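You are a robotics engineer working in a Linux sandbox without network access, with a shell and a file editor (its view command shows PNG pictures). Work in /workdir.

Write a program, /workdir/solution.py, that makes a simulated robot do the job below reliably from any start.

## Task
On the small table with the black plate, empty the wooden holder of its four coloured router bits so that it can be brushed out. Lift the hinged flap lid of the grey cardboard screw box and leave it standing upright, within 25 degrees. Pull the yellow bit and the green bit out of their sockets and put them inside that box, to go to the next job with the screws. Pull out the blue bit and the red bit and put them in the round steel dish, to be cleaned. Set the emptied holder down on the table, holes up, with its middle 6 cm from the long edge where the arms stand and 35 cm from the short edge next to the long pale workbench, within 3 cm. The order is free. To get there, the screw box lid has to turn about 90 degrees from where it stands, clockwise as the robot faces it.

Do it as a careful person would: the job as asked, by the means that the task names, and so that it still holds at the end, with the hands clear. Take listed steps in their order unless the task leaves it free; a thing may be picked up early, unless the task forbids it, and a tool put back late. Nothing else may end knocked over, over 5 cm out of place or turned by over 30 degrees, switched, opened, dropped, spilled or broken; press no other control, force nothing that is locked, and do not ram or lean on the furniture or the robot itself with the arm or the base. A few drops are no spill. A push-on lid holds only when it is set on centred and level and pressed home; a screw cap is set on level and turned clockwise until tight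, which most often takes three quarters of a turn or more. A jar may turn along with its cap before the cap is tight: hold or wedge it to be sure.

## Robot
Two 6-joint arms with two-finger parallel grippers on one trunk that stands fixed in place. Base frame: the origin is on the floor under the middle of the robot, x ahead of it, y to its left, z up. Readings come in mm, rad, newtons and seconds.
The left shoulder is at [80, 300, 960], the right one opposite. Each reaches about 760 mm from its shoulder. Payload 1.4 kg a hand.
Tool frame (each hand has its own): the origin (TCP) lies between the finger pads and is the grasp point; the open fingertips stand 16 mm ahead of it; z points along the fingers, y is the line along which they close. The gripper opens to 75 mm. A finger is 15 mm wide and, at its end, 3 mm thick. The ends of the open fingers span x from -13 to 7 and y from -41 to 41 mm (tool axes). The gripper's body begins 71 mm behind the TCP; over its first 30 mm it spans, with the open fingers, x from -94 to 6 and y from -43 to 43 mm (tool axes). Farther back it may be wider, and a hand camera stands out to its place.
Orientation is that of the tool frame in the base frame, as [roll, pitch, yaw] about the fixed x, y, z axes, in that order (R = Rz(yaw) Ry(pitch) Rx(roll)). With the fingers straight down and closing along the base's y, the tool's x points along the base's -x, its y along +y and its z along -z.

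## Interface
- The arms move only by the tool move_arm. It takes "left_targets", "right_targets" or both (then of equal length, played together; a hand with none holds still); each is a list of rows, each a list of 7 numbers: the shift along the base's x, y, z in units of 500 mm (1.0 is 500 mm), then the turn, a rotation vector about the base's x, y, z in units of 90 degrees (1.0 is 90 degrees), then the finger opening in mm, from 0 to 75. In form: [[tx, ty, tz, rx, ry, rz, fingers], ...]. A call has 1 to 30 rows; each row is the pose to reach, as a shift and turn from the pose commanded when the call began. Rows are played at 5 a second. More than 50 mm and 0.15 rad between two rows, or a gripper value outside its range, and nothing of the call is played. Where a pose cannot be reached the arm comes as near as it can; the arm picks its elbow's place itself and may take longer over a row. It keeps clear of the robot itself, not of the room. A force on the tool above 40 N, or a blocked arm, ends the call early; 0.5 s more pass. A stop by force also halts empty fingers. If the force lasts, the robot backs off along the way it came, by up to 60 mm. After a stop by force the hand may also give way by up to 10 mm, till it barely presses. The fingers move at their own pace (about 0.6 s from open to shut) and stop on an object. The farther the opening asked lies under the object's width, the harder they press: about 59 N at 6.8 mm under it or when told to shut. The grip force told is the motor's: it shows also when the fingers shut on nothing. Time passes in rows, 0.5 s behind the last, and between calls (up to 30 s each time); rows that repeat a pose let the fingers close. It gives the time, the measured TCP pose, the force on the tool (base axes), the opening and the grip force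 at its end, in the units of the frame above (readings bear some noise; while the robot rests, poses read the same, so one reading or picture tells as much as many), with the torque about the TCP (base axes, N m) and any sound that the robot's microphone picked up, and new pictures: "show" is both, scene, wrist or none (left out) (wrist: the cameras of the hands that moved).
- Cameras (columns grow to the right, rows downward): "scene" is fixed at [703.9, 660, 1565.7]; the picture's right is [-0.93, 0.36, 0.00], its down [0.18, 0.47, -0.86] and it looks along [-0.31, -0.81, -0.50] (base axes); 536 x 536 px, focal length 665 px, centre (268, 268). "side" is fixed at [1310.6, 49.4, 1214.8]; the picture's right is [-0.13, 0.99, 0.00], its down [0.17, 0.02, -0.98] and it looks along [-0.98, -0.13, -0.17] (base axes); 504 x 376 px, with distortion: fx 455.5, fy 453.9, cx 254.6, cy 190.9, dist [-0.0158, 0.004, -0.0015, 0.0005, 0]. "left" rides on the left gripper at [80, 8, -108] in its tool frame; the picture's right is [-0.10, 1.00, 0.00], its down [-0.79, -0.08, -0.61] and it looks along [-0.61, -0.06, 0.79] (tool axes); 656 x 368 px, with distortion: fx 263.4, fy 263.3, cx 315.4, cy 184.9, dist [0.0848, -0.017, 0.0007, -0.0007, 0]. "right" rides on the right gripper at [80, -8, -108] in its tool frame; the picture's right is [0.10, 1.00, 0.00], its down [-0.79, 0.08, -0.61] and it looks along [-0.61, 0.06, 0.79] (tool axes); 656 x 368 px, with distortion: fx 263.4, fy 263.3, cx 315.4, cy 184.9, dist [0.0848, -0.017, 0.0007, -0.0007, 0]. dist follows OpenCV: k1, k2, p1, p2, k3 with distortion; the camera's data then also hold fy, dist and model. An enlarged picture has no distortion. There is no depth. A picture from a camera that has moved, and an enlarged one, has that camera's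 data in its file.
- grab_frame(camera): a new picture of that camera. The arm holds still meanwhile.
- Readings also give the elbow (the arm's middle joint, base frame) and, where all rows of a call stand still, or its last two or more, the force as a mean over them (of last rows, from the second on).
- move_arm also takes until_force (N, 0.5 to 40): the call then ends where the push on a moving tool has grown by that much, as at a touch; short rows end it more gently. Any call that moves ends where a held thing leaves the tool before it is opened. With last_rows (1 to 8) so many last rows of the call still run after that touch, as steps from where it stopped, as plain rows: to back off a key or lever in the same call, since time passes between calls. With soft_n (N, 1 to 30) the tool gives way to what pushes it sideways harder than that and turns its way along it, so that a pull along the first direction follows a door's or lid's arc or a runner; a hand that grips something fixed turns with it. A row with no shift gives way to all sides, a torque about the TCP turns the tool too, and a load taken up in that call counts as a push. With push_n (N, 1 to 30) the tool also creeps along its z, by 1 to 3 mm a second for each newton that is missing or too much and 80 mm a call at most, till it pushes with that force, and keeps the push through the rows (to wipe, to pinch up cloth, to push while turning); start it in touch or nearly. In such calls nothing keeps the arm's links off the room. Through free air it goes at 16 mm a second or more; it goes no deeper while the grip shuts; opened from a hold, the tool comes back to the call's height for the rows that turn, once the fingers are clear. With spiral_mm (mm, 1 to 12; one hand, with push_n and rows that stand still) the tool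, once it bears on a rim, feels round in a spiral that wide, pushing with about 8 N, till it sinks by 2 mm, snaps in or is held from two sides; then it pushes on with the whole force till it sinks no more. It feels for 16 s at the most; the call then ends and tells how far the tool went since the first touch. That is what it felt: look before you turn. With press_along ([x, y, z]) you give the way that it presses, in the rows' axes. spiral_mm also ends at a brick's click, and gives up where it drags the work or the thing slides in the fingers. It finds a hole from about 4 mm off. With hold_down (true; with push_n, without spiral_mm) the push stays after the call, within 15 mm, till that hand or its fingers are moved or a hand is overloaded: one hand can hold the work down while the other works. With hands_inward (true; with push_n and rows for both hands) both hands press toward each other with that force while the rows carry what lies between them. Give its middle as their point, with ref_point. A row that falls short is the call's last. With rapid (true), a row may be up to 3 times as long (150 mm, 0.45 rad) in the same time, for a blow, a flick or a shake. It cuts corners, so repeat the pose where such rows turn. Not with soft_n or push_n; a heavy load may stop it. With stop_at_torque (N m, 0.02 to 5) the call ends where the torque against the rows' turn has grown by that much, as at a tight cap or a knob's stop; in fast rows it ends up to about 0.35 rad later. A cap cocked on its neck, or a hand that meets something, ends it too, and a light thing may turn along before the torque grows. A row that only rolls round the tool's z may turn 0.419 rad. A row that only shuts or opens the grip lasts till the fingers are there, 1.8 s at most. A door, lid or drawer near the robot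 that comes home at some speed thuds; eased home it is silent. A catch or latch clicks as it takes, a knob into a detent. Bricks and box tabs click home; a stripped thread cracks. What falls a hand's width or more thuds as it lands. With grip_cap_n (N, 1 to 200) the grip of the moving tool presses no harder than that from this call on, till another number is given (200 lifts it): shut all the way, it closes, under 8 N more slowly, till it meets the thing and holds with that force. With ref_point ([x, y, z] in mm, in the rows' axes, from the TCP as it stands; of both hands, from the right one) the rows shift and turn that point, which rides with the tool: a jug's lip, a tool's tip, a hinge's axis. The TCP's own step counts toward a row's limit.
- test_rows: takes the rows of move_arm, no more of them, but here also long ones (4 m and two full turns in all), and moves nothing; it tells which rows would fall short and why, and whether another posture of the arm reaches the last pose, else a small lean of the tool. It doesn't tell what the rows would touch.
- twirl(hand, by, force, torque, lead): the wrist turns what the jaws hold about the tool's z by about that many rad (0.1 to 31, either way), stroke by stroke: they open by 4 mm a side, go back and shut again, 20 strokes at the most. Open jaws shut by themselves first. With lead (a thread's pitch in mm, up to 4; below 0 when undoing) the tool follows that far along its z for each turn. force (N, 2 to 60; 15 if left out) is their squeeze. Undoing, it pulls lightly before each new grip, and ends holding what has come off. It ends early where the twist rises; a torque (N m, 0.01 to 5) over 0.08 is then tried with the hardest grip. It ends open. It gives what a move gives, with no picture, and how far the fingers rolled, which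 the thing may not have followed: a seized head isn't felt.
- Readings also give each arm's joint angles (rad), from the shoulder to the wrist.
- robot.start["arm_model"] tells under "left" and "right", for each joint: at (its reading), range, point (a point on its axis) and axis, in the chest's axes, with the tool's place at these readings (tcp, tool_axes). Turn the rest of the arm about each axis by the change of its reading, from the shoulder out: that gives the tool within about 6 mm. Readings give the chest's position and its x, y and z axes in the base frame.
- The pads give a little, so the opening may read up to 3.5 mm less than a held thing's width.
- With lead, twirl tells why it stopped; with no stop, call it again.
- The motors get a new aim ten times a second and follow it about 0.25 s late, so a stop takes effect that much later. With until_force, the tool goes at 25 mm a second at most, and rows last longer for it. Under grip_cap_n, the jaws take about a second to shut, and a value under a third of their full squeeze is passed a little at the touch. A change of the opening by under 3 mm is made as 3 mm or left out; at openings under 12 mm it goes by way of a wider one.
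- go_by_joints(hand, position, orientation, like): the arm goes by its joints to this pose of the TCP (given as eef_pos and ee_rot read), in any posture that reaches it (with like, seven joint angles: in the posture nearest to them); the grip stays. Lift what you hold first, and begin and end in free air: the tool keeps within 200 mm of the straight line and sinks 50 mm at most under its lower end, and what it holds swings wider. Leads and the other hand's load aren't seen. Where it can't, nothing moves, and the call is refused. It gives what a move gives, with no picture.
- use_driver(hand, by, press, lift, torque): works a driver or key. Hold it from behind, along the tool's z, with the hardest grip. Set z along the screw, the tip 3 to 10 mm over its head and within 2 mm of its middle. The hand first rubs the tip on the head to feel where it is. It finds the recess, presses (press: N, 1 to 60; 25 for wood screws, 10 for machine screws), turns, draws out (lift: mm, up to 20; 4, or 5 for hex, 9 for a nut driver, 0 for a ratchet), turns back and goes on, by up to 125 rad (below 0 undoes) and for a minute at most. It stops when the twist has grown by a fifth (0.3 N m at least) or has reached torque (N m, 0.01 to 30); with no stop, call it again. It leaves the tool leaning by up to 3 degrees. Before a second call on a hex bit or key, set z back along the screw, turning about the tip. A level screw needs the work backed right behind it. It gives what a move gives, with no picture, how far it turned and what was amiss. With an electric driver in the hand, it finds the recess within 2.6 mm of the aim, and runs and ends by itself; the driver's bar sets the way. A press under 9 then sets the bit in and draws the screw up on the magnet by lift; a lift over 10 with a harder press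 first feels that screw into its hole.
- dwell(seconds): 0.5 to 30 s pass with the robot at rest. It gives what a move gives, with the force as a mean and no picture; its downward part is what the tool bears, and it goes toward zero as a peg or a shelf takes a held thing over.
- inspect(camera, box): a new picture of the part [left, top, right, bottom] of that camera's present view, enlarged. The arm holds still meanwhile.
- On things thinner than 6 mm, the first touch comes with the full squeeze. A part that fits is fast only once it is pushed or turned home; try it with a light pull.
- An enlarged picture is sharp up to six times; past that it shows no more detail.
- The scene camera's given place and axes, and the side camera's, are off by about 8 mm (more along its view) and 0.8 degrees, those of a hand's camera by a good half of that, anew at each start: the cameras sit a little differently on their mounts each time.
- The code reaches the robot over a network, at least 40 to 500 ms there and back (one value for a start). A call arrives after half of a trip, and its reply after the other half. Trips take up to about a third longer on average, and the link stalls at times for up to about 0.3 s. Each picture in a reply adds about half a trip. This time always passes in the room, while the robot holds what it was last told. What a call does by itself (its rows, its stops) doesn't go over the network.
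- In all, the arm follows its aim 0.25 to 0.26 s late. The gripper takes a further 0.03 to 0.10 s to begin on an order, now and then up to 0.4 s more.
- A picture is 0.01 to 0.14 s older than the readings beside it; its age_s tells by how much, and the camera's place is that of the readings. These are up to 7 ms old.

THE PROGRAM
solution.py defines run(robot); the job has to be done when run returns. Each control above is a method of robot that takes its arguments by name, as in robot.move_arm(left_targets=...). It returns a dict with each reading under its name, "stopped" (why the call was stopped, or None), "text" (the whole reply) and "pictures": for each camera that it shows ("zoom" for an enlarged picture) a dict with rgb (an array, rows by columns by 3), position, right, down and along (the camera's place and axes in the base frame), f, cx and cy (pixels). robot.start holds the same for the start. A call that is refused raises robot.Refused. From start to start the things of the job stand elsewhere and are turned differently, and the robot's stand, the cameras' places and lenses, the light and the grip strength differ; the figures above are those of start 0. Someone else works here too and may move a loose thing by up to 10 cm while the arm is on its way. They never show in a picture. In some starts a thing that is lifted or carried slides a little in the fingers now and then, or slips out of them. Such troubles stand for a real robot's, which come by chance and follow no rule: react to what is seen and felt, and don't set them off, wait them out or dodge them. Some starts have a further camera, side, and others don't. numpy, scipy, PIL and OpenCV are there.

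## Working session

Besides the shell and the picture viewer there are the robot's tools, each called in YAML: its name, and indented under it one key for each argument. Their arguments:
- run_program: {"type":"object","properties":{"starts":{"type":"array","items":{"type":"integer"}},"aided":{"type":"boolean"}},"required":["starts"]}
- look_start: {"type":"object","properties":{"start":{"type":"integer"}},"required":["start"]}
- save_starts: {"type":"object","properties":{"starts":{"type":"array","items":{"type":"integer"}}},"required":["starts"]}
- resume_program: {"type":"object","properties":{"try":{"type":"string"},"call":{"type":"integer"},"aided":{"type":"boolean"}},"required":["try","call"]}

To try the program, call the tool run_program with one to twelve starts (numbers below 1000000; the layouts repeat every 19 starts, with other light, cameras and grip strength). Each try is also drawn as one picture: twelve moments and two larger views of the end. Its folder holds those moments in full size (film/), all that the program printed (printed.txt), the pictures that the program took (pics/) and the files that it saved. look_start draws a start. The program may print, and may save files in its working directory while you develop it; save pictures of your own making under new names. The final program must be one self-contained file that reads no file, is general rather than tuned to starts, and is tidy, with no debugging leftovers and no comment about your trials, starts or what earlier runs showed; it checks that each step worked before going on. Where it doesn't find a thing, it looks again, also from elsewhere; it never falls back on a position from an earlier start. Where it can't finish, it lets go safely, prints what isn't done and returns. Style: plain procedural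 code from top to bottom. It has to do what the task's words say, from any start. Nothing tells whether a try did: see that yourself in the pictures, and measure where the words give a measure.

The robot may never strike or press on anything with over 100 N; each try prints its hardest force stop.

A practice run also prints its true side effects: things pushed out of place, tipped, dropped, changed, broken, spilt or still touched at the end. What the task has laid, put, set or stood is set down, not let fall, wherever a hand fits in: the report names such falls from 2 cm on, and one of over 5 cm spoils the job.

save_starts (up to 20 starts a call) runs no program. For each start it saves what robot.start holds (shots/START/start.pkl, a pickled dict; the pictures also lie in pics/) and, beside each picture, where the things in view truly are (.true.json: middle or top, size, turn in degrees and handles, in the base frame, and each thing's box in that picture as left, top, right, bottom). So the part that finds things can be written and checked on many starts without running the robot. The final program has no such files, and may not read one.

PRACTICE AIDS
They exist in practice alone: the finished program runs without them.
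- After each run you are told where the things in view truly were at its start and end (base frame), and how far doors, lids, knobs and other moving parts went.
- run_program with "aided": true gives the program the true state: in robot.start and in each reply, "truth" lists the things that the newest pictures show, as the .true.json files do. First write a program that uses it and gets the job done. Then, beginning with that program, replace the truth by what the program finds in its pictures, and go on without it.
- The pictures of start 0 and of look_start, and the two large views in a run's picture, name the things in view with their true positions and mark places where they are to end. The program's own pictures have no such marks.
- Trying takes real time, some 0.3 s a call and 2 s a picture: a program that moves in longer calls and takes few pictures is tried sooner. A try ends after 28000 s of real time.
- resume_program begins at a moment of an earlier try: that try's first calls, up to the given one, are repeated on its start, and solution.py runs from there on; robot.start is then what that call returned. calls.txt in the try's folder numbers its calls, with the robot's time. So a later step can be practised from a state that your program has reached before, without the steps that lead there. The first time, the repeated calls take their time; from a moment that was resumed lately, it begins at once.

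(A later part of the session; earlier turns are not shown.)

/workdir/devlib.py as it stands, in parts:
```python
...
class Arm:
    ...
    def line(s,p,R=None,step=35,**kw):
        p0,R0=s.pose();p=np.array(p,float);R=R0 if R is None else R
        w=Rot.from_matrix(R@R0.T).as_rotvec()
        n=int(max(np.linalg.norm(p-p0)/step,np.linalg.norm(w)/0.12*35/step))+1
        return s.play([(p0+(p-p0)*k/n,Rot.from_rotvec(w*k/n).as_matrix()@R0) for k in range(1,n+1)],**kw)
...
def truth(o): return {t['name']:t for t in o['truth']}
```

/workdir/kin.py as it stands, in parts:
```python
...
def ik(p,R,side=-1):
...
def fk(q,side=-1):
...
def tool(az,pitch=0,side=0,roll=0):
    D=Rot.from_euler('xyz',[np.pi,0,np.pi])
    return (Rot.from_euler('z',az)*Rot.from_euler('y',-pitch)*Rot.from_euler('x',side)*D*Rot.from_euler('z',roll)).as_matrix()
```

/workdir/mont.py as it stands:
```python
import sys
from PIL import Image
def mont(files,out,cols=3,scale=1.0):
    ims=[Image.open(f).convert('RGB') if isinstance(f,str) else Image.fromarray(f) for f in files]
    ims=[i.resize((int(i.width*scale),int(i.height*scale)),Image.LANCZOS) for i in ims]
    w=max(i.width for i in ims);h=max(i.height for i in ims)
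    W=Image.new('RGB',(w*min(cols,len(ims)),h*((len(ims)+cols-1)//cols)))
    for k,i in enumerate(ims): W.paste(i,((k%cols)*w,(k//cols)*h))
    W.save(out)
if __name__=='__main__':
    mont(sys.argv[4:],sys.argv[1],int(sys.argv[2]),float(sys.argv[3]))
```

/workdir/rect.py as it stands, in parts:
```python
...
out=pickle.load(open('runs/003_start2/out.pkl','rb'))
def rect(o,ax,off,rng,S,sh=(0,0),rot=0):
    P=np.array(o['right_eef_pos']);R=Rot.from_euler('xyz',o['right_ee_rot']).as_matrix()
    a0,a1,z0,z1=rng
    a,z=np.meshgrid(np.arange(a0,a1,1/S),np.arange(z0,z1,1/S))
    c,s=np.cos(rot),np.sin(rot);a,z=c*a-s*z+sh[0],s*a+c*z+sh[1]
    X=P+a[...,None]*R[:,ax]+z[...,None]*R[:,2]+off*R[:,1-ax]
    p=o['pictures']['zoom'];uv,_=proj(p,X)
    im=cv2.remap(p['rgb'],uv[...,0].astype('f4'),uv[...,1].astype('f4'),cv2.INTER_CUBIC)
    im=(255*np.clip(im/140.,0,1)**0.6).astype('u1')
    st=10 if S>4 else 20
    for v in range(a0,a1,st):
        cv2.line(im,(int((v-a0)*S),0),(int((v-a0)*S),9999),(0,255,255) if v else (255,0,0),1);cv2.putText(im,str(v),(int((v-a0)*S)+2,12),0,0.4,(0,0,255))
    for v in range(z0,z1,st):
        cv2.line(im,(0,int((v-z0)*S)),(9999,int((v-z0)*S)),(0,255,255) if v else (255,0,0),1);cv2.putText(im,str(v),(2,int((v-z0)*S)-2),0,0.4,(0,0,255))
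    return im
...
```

View /workdir/pics/a.png

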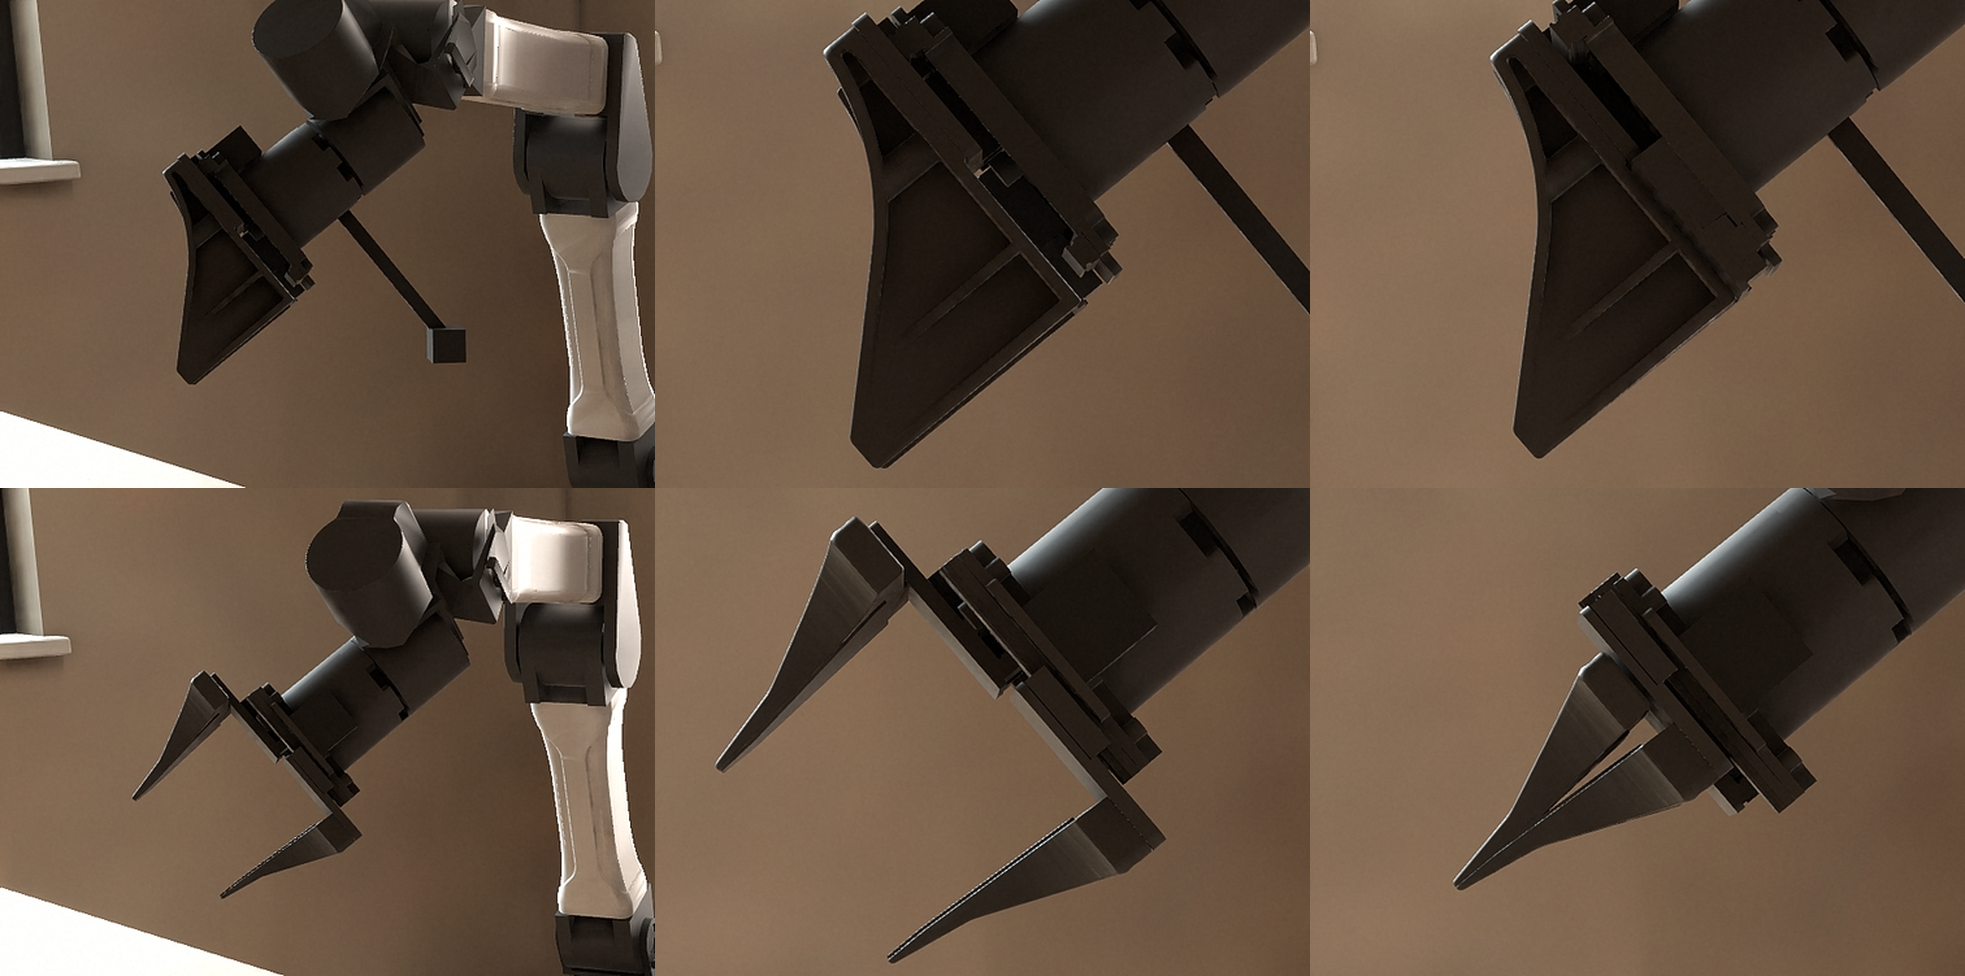

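View /workdir/pics/b.png

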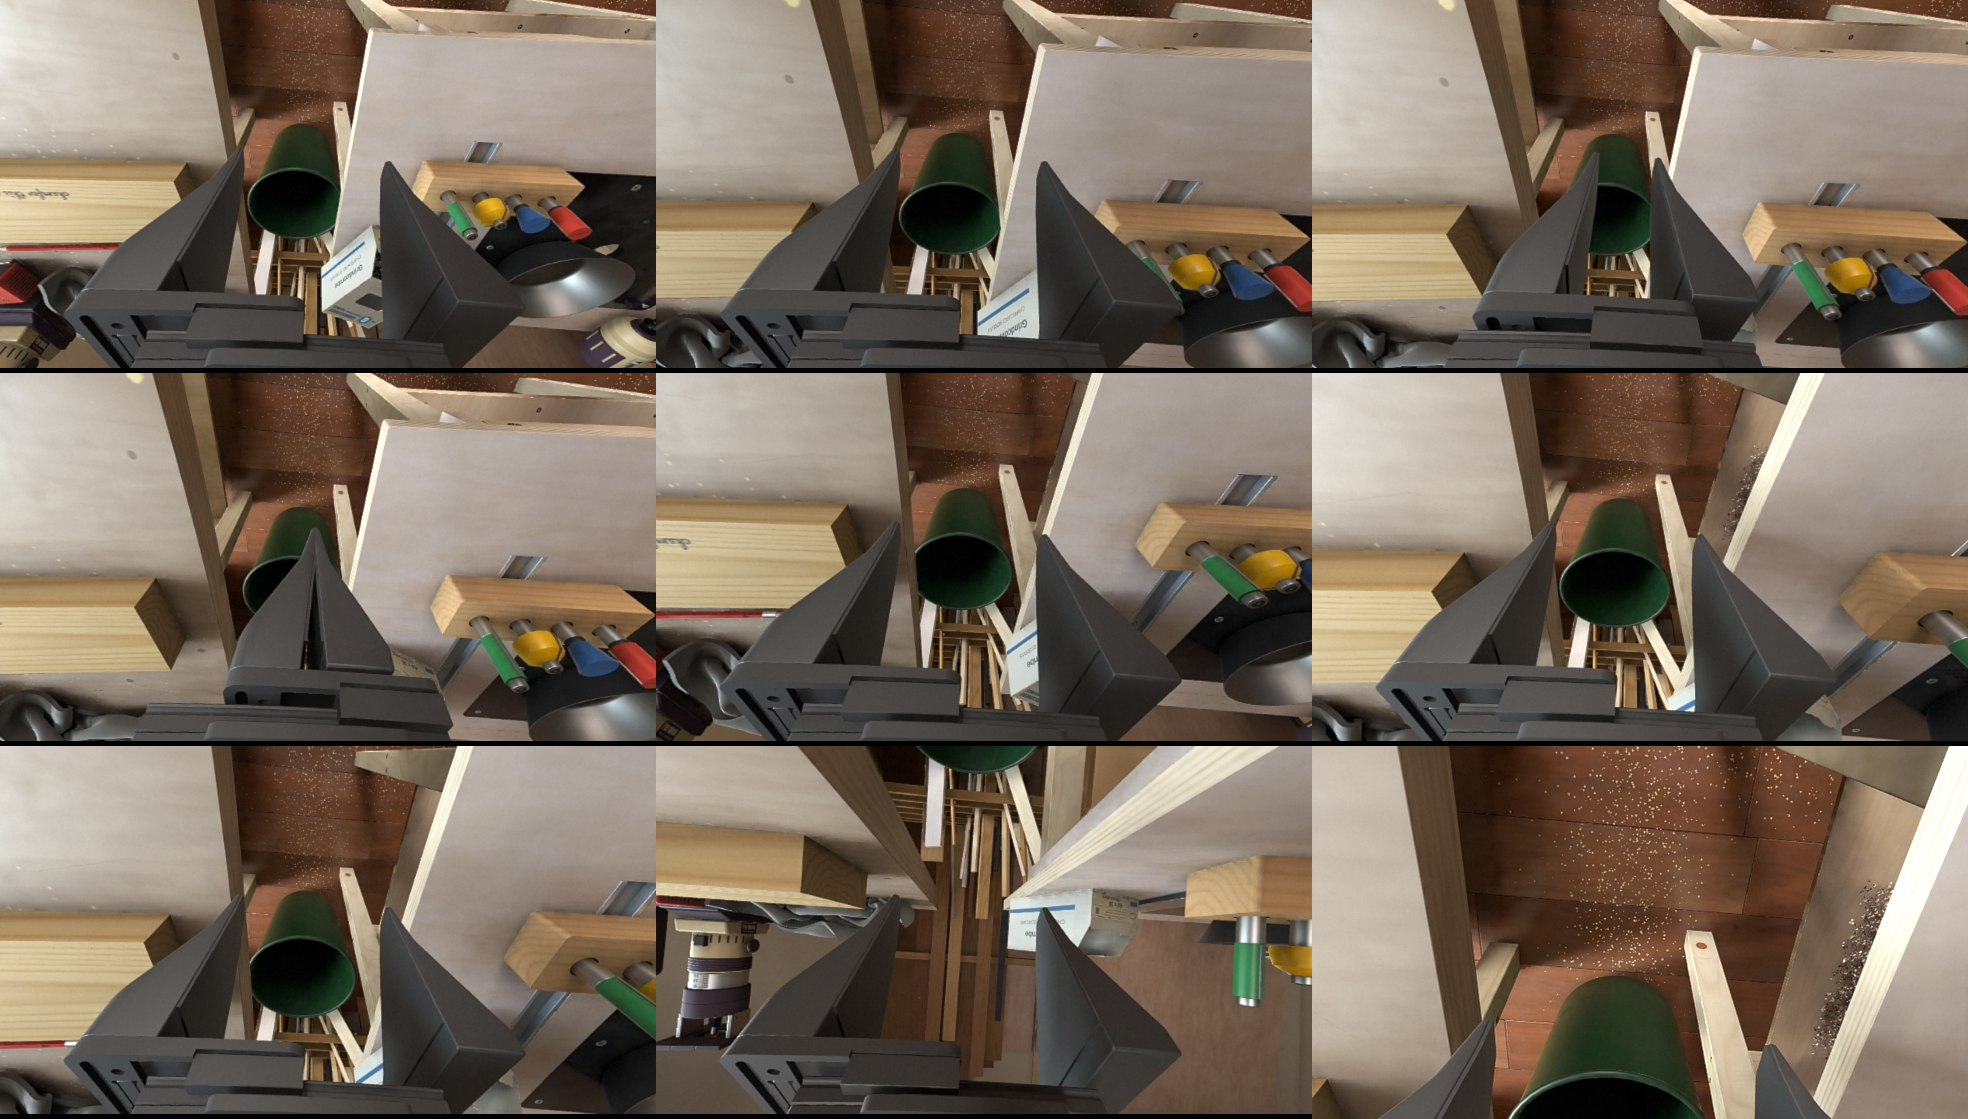

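```bash
cd /workdir; sed -i 's/^def rect(o,/for i,o in enumerate(out):\n    if "right_eef_pos" not in o: o["right_eef_pos"]=out[i-1]["right_eef_pos"];o["right_ee_rot"]=out[i-1]["right_ee_rot"]\ndef rect(o,/' rect.py; python3 rect.py
```

```text
(no output)
```

View /workdir/pics/a.png

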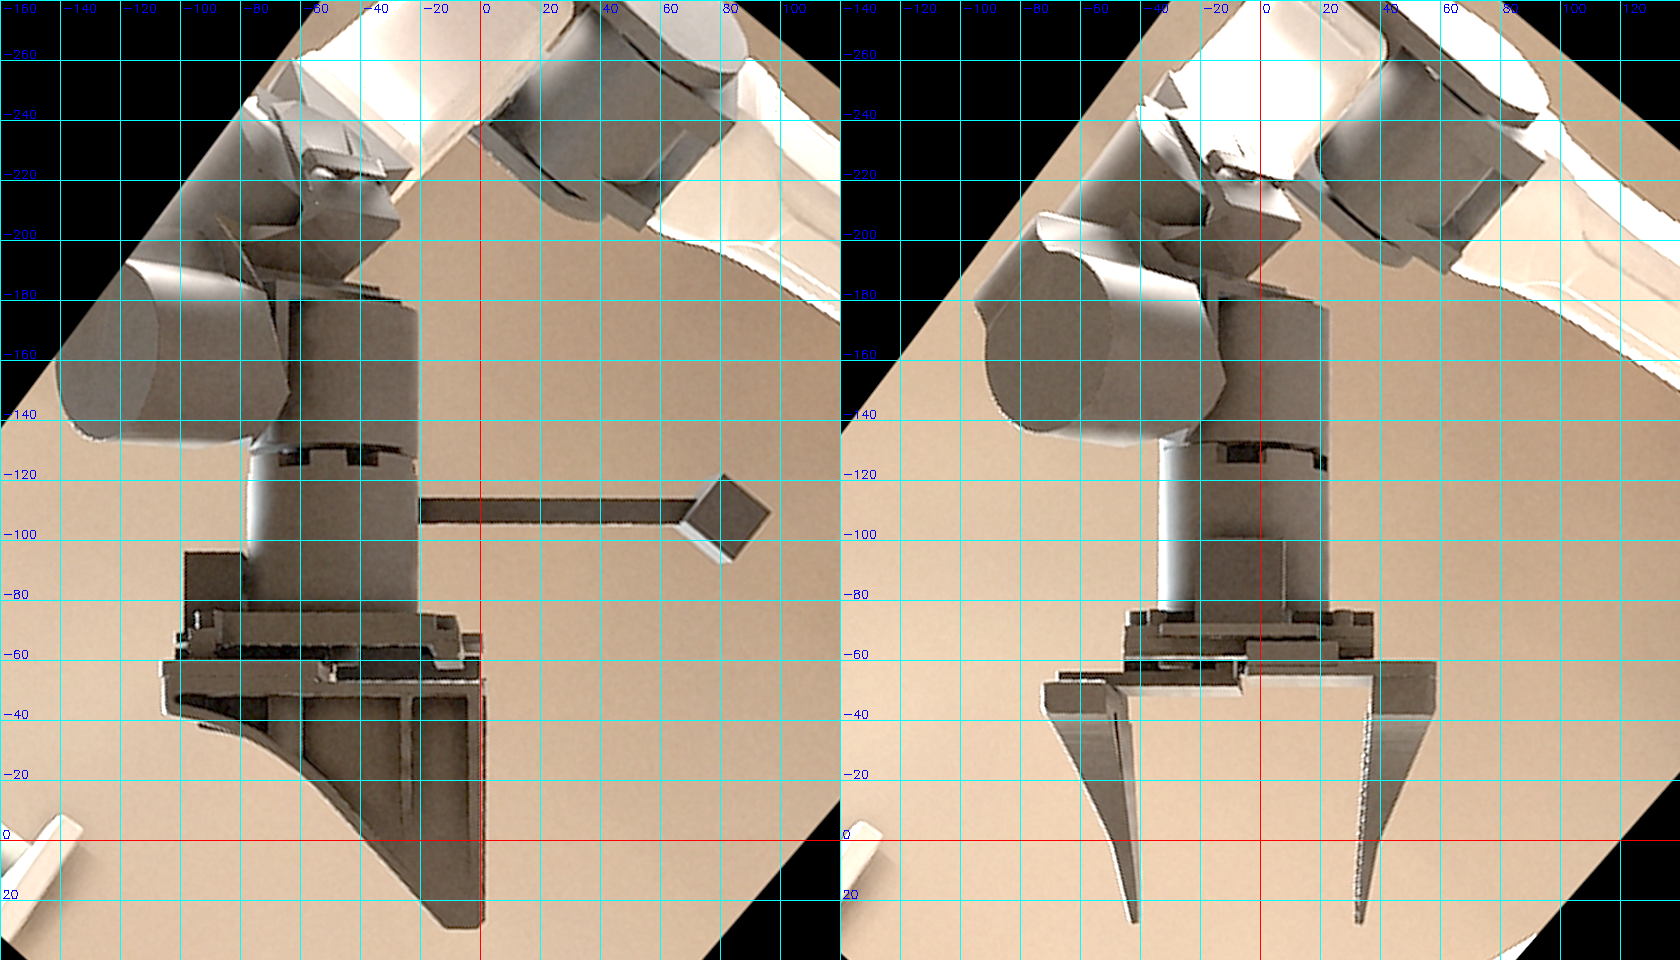

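View /workdir/pics/b.png

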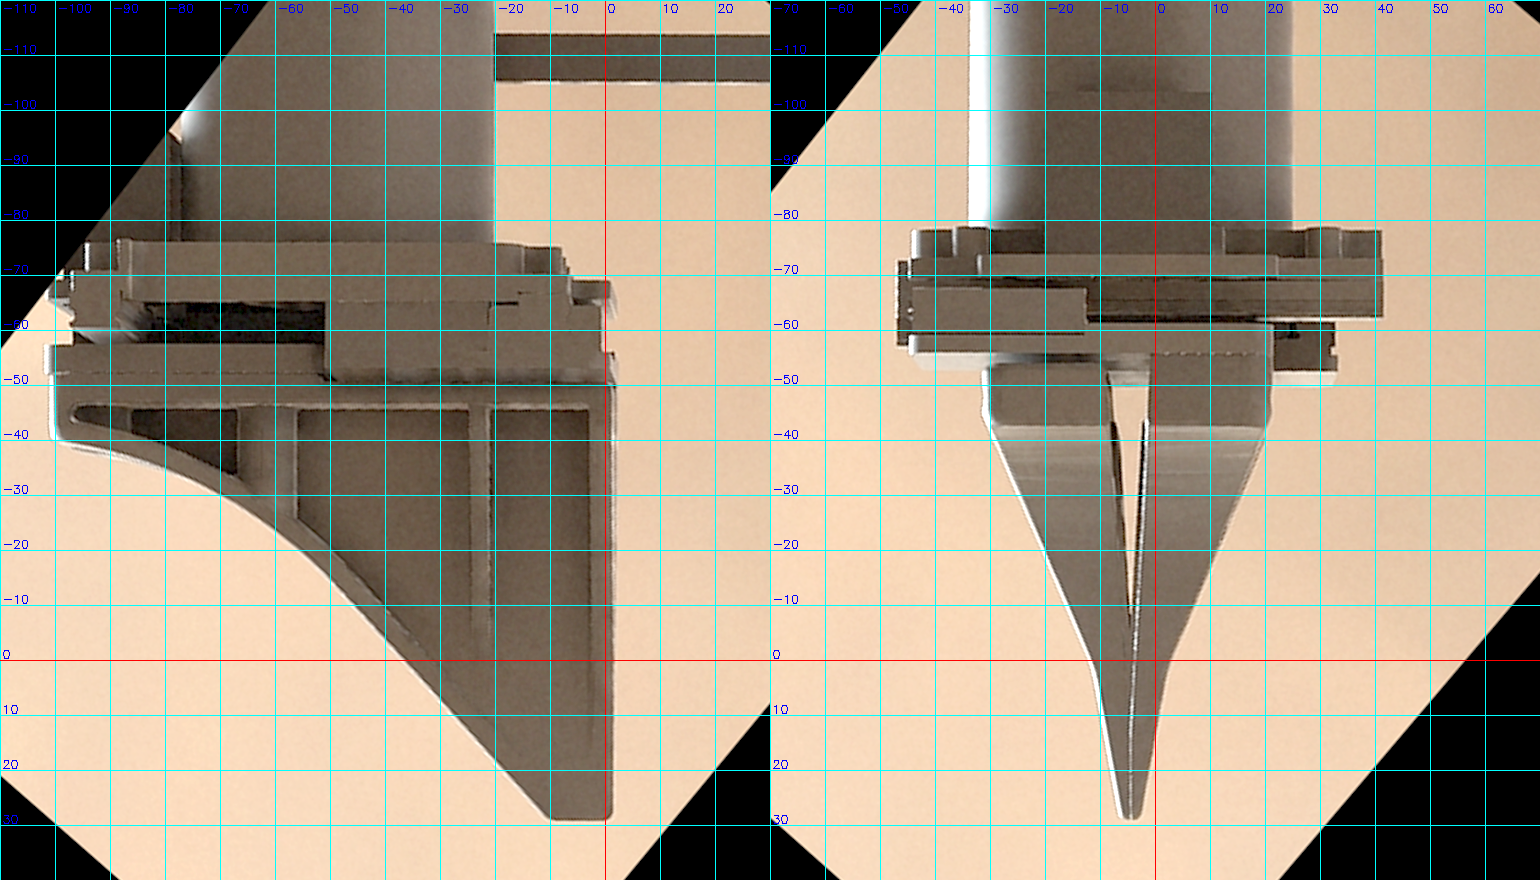

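```bash
cd /workdir; cat > meas.py <<'E'
import json,numpy as np,cv2
from scipy.optimize import least_squares
from scipy.spatial.transform import Rotation as Rot
np.set_printoptions(precision=2,suppress=True,linewidth=200)
def load(f):
    p={k:(np.array(v) if isinstance(v,list) else v) for k,v in json.load(open(f+'.json')).items()};p['rgb']=cv2.imread(f+'.png')[...,::-1].copy();return p
def proj(p,X,d=np.zeros(6)):
    M=np.array([p['right'],p['down'],p['along']])@Rot.from_rotvec(d[:3]).as_matrix()
    c=(np.asarray(X,float)-p['position']-d[3:])@M.T
    return np.array([p['cx'],p['cy']])+p['f']*c[...,:2]/c[...,2:]
if __name__=='__main__':
    p=load('runs/002_start2/pics/001_zoom');p2=load('runs/002_start2/pics/004_zoom')
    n=np.radians(150);R=Rot.from_euler('z',n).as_matrix();C=np.array([640,-202,880.])
    def pts(s,h): return np.array([[-57.5,40.5,64],[-57.5,-40.5,64],[-57.5,-40.5,0],[57.5,-40.5,0],[57.5,-40.5,h],[s,-40.5,64],[s,40.5,64],[57.5,40.5,h]])@R.T+C
    uv=np.array([(69,178),(161,366),(208,449),(517,295),(503,249),(443,230),(345,47),(409,73)])
    f=lambda x:np.r_[(proj(p,pts(*x[6:]),x[:6])-uv).ravel(),x[:3]/0.014,x[3:6]/8]
    r=least_squares(f,[0,0,0,0,0,0,38,38.]);print(r.x,r.fun)
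    d=r.x[:6]
    for name,z,rng in(('lid',65,(-65,65,-48,48)),):
        S=7;a,b=np.meshgrid(np.arange(rng[0],rng[1],1/S),-np.arange(rng[2],rng[3],1/S))
        w=proj(p,np.stack([a,b,0*a+z],-1)@R.T+C,d).astype('f4');im=cv2.remap(p['rgb'],w[...,0],w[...,1],cv2.INTER_CUBIC)
        a,b=np.meshgrid(np.arange(rng[0],rng[1],1/S),np.arange(70,-5,-1/S))
        w=proj(p,np.stack([a,0*a-40.5,b],-1)@R.T+C,d).astype('f4');im2=cv2.remap(p['rgb'],w[...,0],w[...,1],cv2.INTER_CUBIC)
        im2=np.clip(im2*2.,0,255).astype('u1')
        for I,top in((im,48),(im2,70)):
            for v in range(-60,61,10): cv2.line(I,((v+65)*S,0),((v+65)*S,999),(0,255,255));cv2.putText(I,str(v),((v+65)*S+2,12),0,.4,(255,255,0))
            for v in range(-40,71,10): cv2.line(I,(0,(top-v)*S),(999,(top-v)*S),(0,255,255));cv2.putText(I,str(v),(2,(top-v)*S-2),0,.4,(255,255,0))
    from mont import mont
    mont([im,im2],'pics/a.png',2)
E
python3 meas.py
```

```text
[ 0.01  0.01 -0.01  7.74  8.36  2.33 40.66 32.85] [ 2.67 -2.24 -0.49  1.94 -0.92  1.22  0.77 -1.02  0.58  0.94 -0.44 -0.98  0.12  0.35 -2.34 -0.26  0.48  0.52 -0.43  0.97  1.04  0.29]
```

View /workdir/pics/a.png

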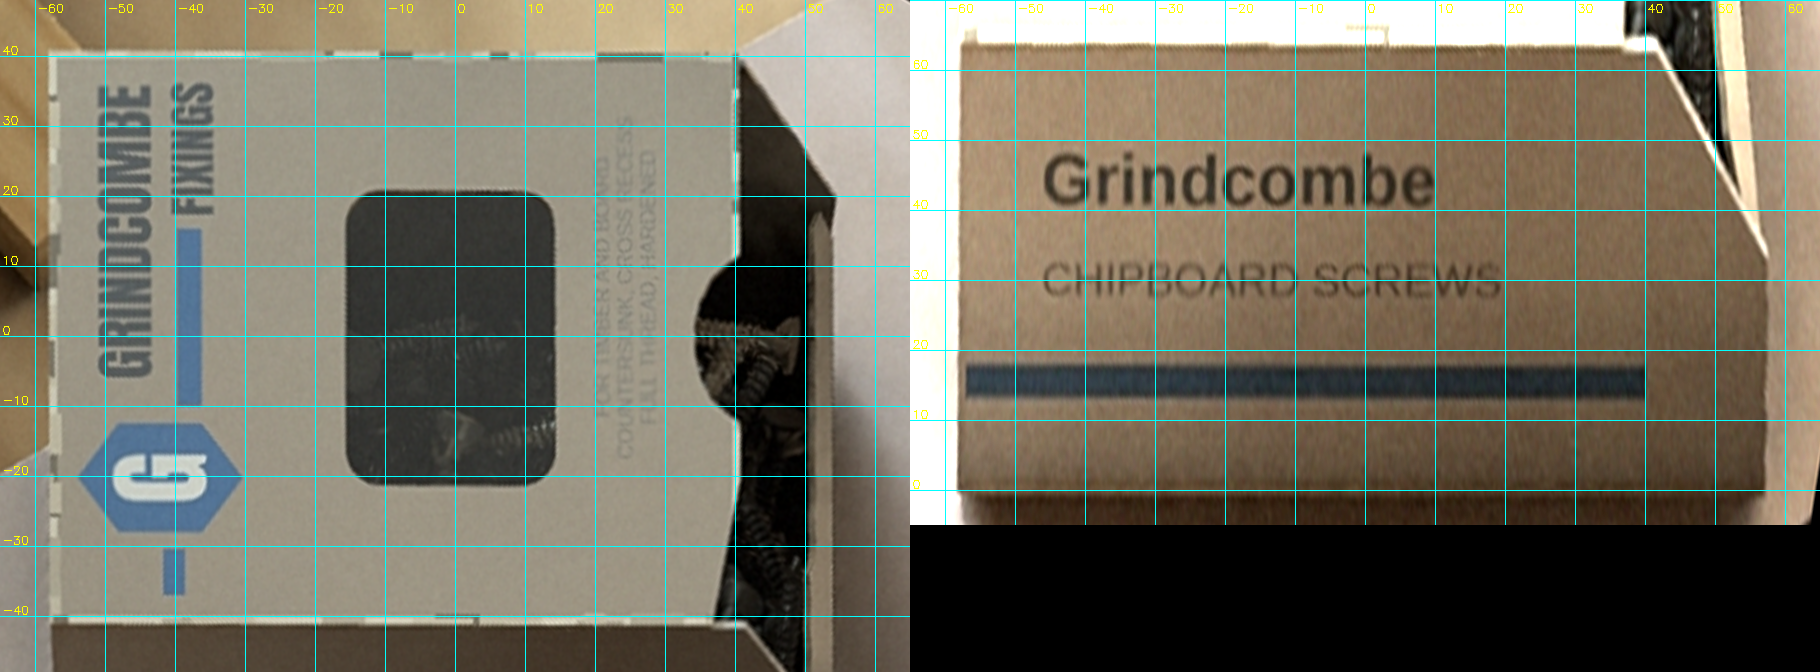

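```bash
cd /workdir; cat > meas2.py <<'E'
from meas import *
from mont import mont
def grid(im,a0,a1,b0,b1,S,st=10):
    im=im.copy()
    for v in range(int(np.ceil(a0/st))*st,a1,st): cv2.line(im,(int((v-a0)*S),0),(int((v-a0)*S),9999),(0,255,255));cv2.putText(im,str(v),(int((v-a0)*S)+2,12),0,.4,(255,255,0))
    for v in range(int(np.ceil(b0/st))*st,b1,st): cv2.line(im,(0,int((b1-v)*S)),(9999,int((b1-v)*S)),(0,255,255));cv2.putText(im,str(v),(2,int((b1-v)*S)-2),0,.4,(255,255,0))
    return im
def rect(p,d,O,U,V,a0,a1,b0,b1,S,st=10,gain=1.5):
    a,b=np.meshgrid(np.arange(a0,a1,1/S),np.arange(b1,b0,-1/S))
    w=proj(p,np.array(O)+a[...,None]*np.array(U)+b[...,None]*np.array(V),d).astype('f4')
    im=np.clip(cv2.remap(p['rgb'],w[...,0],w[...,1],cv2.INTER_CUBIC)*gain,0,255).astype('u1')
    return grid(im,a0,a1,b0,b1,S,st) if st else im
if __name__=='__main__':
    p=load('runs/002_start2/pics/005_zoom')
    C=np.array([489,-105,880.])
    X=np.array([[22,-70,30],[22,-70,0],[22,70,30],[22,70,0],[-22,70,30],[-22,70,0]])+C
    uv=np.array([(101,146),(102,184),(287,231),(286,290),(357,198),(357,260)])
    uv=np.array([(101,146),(102,201),(287,231),(286,290),(357,198),(357,260)])
    f=lambda x:np.r_[(proj(p,X,x)-uv).ravel()*[1,1,.01,.01,1,1,.01,.01,1,1,1,1],x[:3]/0.014,x[3:6]/8]
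    r=least_squares(f,np.zeros(6));print(r.x,r.fun)
    ims=[]
    for y in(-48,-16,16,48):
        O=C+[0,y,0];v=O-p['position'];U=np.cross(v,[0,0,1]);U/=np.linalg.norm(U)
        ims.append(rect(p,r.x,O,U,[0,0,1],-20,20,20,85,11,5,2.))
    mont(ims,'pics/a.png',4)
E
python3 meas2.py
```

```text
[-0.   -0.01  0.    0.42 11.8   6.37] [-0.98 -0.01  0.01  0.   -0.69 -1.03  0.02 -0.01  0.34  2.55  1.37 -1.53 -0.33 -0.79  0.15  0.05  1.48  0.8 ]
```

View /workdir/pics/a.png

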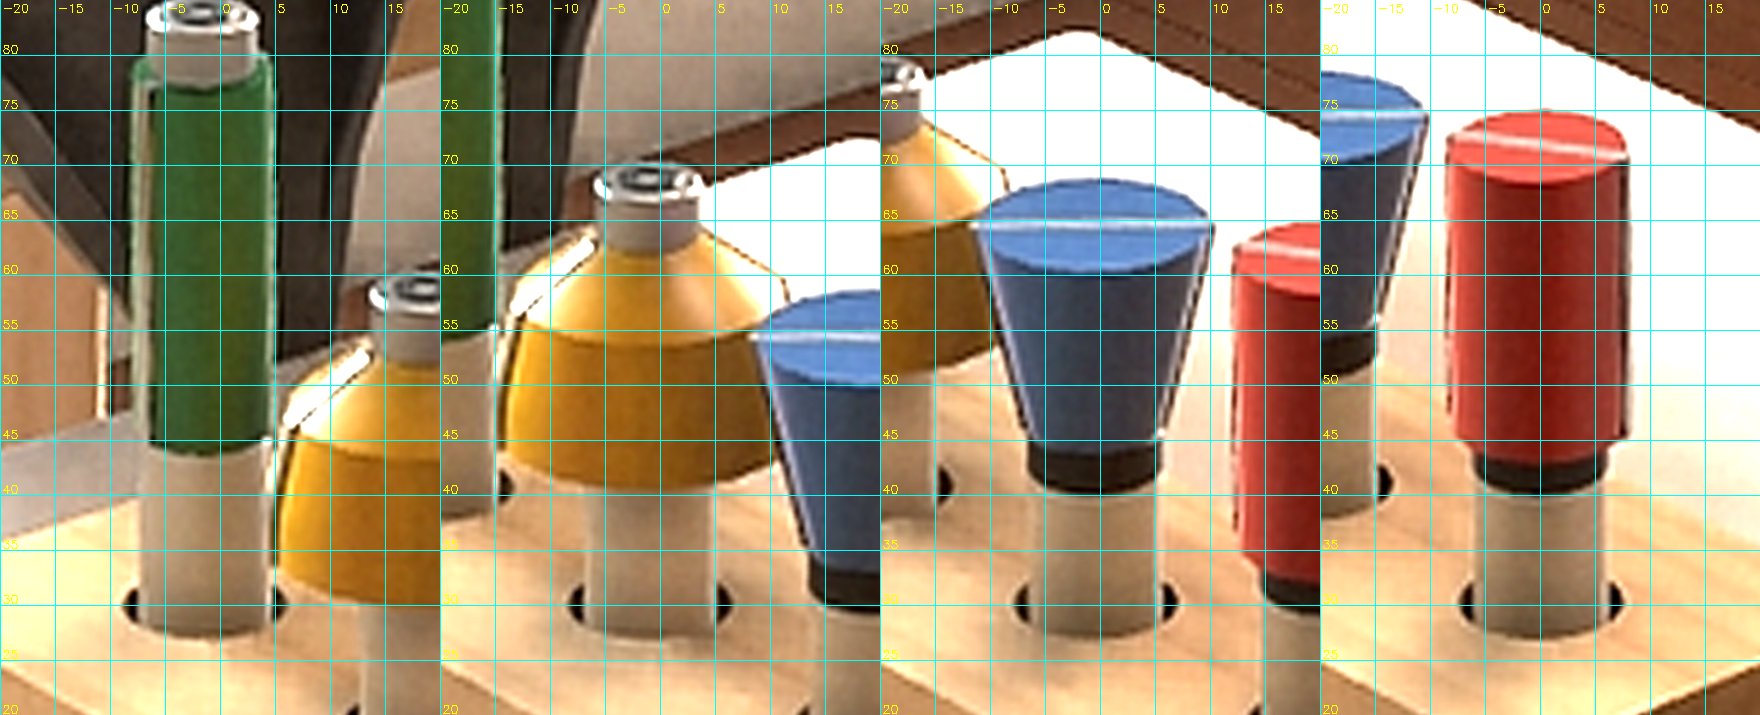

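```bash
cd /workdir; cat > exp2.py <<'E'
def run(robot):
    out=[];o=robot.start
    cp=np.array(o['right_eef_pos']);cR=Rot.from_euler('xyz',o['right_ee_rot']).as_matrix()
    def go(p,R,g=75,hold=0,show='none',step=40,tag=''):
        nonlocal cp,cR,o
        p=np.array(p,float)
        q0=ik(cp,cR)[0];q1,m=ik(p,R);assert m>0.02,(p,q1)
        n=1
        while True:
            P,Rs=fk(q0+np.linspace(0,1,n+1)[:,None]*(q1-q0))
            if np.linalg.norm(np.diff(P,axis=0),axis=1).max()<step and Rot.from_matrix(Rs[1:]@Rs[:-1].transpose(0,2,1)).magnitude().max()<0.135: break
            n+=1
        rows=[list((a-cp)/500)+list(Rot.from_matrix(b@cR.T).as_rotvec()/(np.pi/2))+[g] for a,b in zip(P[1:],Rs[1:])]
        o=robot.move_arm(right_targets=rows+rows[-1:]*hold,show=show)
        cp,cR=p,R
        rec(tag,q1-q0)
    def rec(tag,dq):
        q=np.delete(o['right_joint angles'],2)
        o['cmd']=(cp,cR);o['dq']=dq;o['tag']=tag;out.append(o)
        print(tag,'t',o['t'],'dp',np.array(o['right_eef_pos'])-cp,'qerr',np.round((q-ik(cp,cR)[0])*1000),'dq',np.round(dq*1000),'F',o['right_contact_force'],o['stopped'] or '',file=log)
    log=open('log.txt','w')
    T=truth(robot.start);h=np.array(T['router bit holder']['centre']);b=np.array(T['screw box']['centre'])
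    az=lambda p:np.arctan2(p[1]+300,p[0]-60)
    go(cp+[0,0,90],cR)
    P=h+[0,0,105];R=tool(az(P),0.45)
    go(P,R,show='wrist',tag='arr')
    for k in range(2):
        o=robot.dwell(seconds=1);rec('dwell',np.zeros(6))
    for ax in range(3):
        e=np.eye(3)[ax]
        for d in (2,2,2,2,-2,-2,-2,-2,-10,10):
            go(cp+d*e,R,tag='ax%d %+d'%(ax,d))
    for g in (0,75,30):
        go(cp,R,g=g,hold=2,tag='grip',show='wrist')
    for p,pi,sd,ro in [([400,-150,1080],.35,0,0),([400,50,1080],.35,0,0),([450,-100,1100],.5,0,1.5),([450,-100,1100],.5,0,-1.5),([350,-150,1000],0,0,0),([600,-100,1050],.8,0,0),([600,-100,1050],.9,.5,1.2),([650,-200,1050],1.,0,-1.5),([650,-100,1020],1.1,0,1.5),([560,-200,1020],.9,-.5,-1.0),([520,-50,1000],.6,0,0)]:
        go(p,tool(az(p),pi,sd,ro),hold=1,show='wrist',tag='pose')
    log.close()
    pickle.dump(out,open('out.pkl','wb'))
E
cat kin.py devlib.py exp2.py > solution.py
```

```text
(no output)
```

run_program:
  starts: [3,28]
  aided: true

```text
start 3: the program crashed; ended at 51 s after 38 calls; force stops 0; side effects: none; picture: runs/004_start3/film.png
truly, at the start (base frame, mm): screw box lid middle [620.0, -191.0, 945.0], turned to -0.0 degrees (shut 0.0, open 150.0); cove router bit middle [489.0, -121.0, 914.0], turned -50.0 degrees; screw box middle [628.0, -195.0, 912.0], turned 64.0 degrees; flush trim router bit middle [489.0, -153.0, 922.0], turned -30.0 degrees; dovetail router bit middle [489.0, -89.0, 915.0], turned -70.0 degrees; steel parts dish middle [564.0, 124.0, 901.0], turned -42.0 degrees; straight router bit middle [489.0, -57.0, 918.0], turned -90.0 degrees; router bit holder middle [489.0, -105.0, 895.0], turned -90.0 degrees; router table front edge top [400.0, 100.0, 880.0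], turned -90.0 degrees; front left corner plate screw middle [488.0, 245.0, 873.0], slid to -0.0 (shut 0.0, open 8.0); thick pine board middle [540.0, -560.0, 897.0], turned -87.0 degrees; front right middle plate screw middle [487.0, 53.0, 873.0], slid to -0.0 (shut 0.0, open 8.0); cream driver bit middle [707.0, 233.0, 909.0], turned to -0.0 degrees (shut 0.0, open 360.0)
truly, at the end (base frame, mm): screw box lid middle [620.0, -191.0, 945.0], turned to -0.0 degrees (shut 0.0, open 150.0); cove router bit middle [489.0, -121.0, 914.0], turned -50.0 degrees; screw box middle [628.0, -195.0, 912.0], turned 64.0 degrees; flush trim router bit middle [489.0, -153.0, 922.0], turned -30.0 degrees; dovetail router bit middle [489.0, -89.0, 915.0], turned -70.0 degrees; steel parts dish middle [564.0, 124.0, 901.0], turned -42.0 degrees; straight router bit middle [489.0, -57.0, 918.0], turned -90.0 degrees; router bit holder middle [489.0, -105.0, 895.0], turned -90.0 degrees; router table front edge top [400.0, 100.0, 880.0], turned -90.0 degrees; front left corner plate screw middle [488.0, 245.0, 873.0], slid to -0.0 (shut 0.0, open 8.0); front right middle plate screw middle [487.0, 53.0, 873.0], slid to -0.0 (shut 0.0, open 8.0); cream driver bit middle [707.0, 233.0, 909.0], turned to -0.0 degrees (shut 0.0, open 360.0)
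truly, parts that move: screw box lid turns from 0 (shut) to 150 (open) degrees: -0 at the start, -0 to -0 on the way, -0 at the end; front left corner plate screw slides from 0 (shut) to 8 (open) mm: -0 at the start, -0 to -0 on the way, -0 at the end; front right middle plate screw slides from 0 (shut) to 8 (open) mm: -0 at the start, -0 to -0 on the way, -0 at the end; cream driver bit turns from 0 (shut) to 360 (open) degrees: -0 at the start, -0 to -0 on the way, -0 at the end; right side plate screw slides from 0 (shut) to 8 (open) mm: -0 at the start, -0 to -0 on the way, -0 at the end; front left middle plate screw slides from 0 (shut) to 8 (open) mm: -0 at the start, -0 to -0 on the way, -0 at the end
Traceback (most recent call last):
  File "solution.py", line 116, in run
    go(p,tool(az(p),pi,sd,ro),hold=1,show='wrist',tag='pose')
    ~~^^^^^^^^^^^^^^^^^^^^^^^^^^^^^^^^^^^^^^^^^^^^^^^^^^^^^^^
  File "solution.py", line 87, in go
    q0=ik(cp,cR)[0];q1,m=ik(p,R);assert m>0.02,(p,q1)
                                        ^^^^^^
AssertionError: (array([ 400.,   50., 1080.]), array([0.8 , 0.87, 0.24, 1.68, 1.57, 0.  ]))

start 28: the program crashed; ended at 38 s after 38 calls; force stops 0; side effects: none; picture: runs/004_start28/film.png
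truly, at the start (base frame, mm): screw box lid middle [749.0, -279.0, 945.0], turned to -0.0 degrees (shut 0.0, open 150.0); cove router bit middle [539.0, -221.0, 914.0], turned -50.0 degrees; screw box middle [741.0, -276.0, 912.0], turned -112.0 degrees; flush trim router bit middle [539.0, -253.0, 922.0], turned -30.0 degrees; dovetail router bit middle [539.0, -189.0, 915.0], turned -70.0 degrees; steel parts dish middle [615.0, -37.0, 901.0], turned -12.0 degrees; straight router bit middle [539.0, -157.0, 918.0], turned -90.0 degrees; router bit holder middle [539.0, -205.0, 895.0], turned -90.0 degrees; router table front edge top [450.0, 0.0, 880.0], turned -90.0 degrees
truly, at the end (base frame, mm): screw box lid middle [749.0, -279.0, 945.0], turned to -0.0 degrees (shut 0.0, open 150.0); cove router bit middle [539.0, -221.0, 914.0], turned -50.0 degrees; screw box middle [741.0, -276.0, 912.0], turned -112.0 degrees; flush trim router bit middle [539.0, -253.0, 922.0], turned -30.0 degrees; dovetail router bit middle [539.0, -189.0, 915.0], turned -70.0 degrees; steel parts dish middle [615.0, -37.0, 901.0], turned -12.0 degrees; straight router bit middle [539.0, -157.0, 918.0], turned -90.0 degrees; router bit holder middle [539.0, -205.0, 895.0], turned -90.0 degrees; router table front edge top [450.0, 0.0, 880.0], turned -90.0 degrees; front right middle plate screw middle [537.0, -47.0, 873.0], slid to -0.0 (shut 0.0, open 8.0)
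truly, parts that move: screw box lid turns from 0 (shut) to 150 (open) degrees: -0 at the start, -0 to -0 on the way, -0 at the end; right side plate screw slides from 0 (shut) to 8 (open) mm: -0 at the start, -0 to -0 on the way, -0 at the end; front right middle plate screw slides from 0 (shut) to 8 (open) mm: -0 at the start, -0 to -0 on the way, -0 at the end; front left middle plate screw slides from 0 (shut) to 8 (open) mm: -0 at the start, -0 to -0 on the way, -0 at the end; cream driver bit turns from 0 (shut) to 360 (open) degrees: -0 at the start, -0 to -0 on the way, -0 at the end
Traceback (most recent call last):
  File "solution.py", line 116, in run
    go(p,tool(az(p),pi,sd,ro),hold=1,show='wrist',tag='pose')
    ~~^^^^^^^^^^^^^^^^^^^^^^^^^^^^^^^^^^^^^^^^^^^^^^^^^^^^^^^
  File "solution.py", line 87, in go
    q0=ik(cp,cR)[0];q1,m=ik(p,R);assert m>0.02,(p,q1)
                                        ^^^^^^
AssertionError: (array([ 400.,   50., 1080.]), array([0.8 , 0.87, 0.24, 1.68, 1.57, 0.  ]))
```

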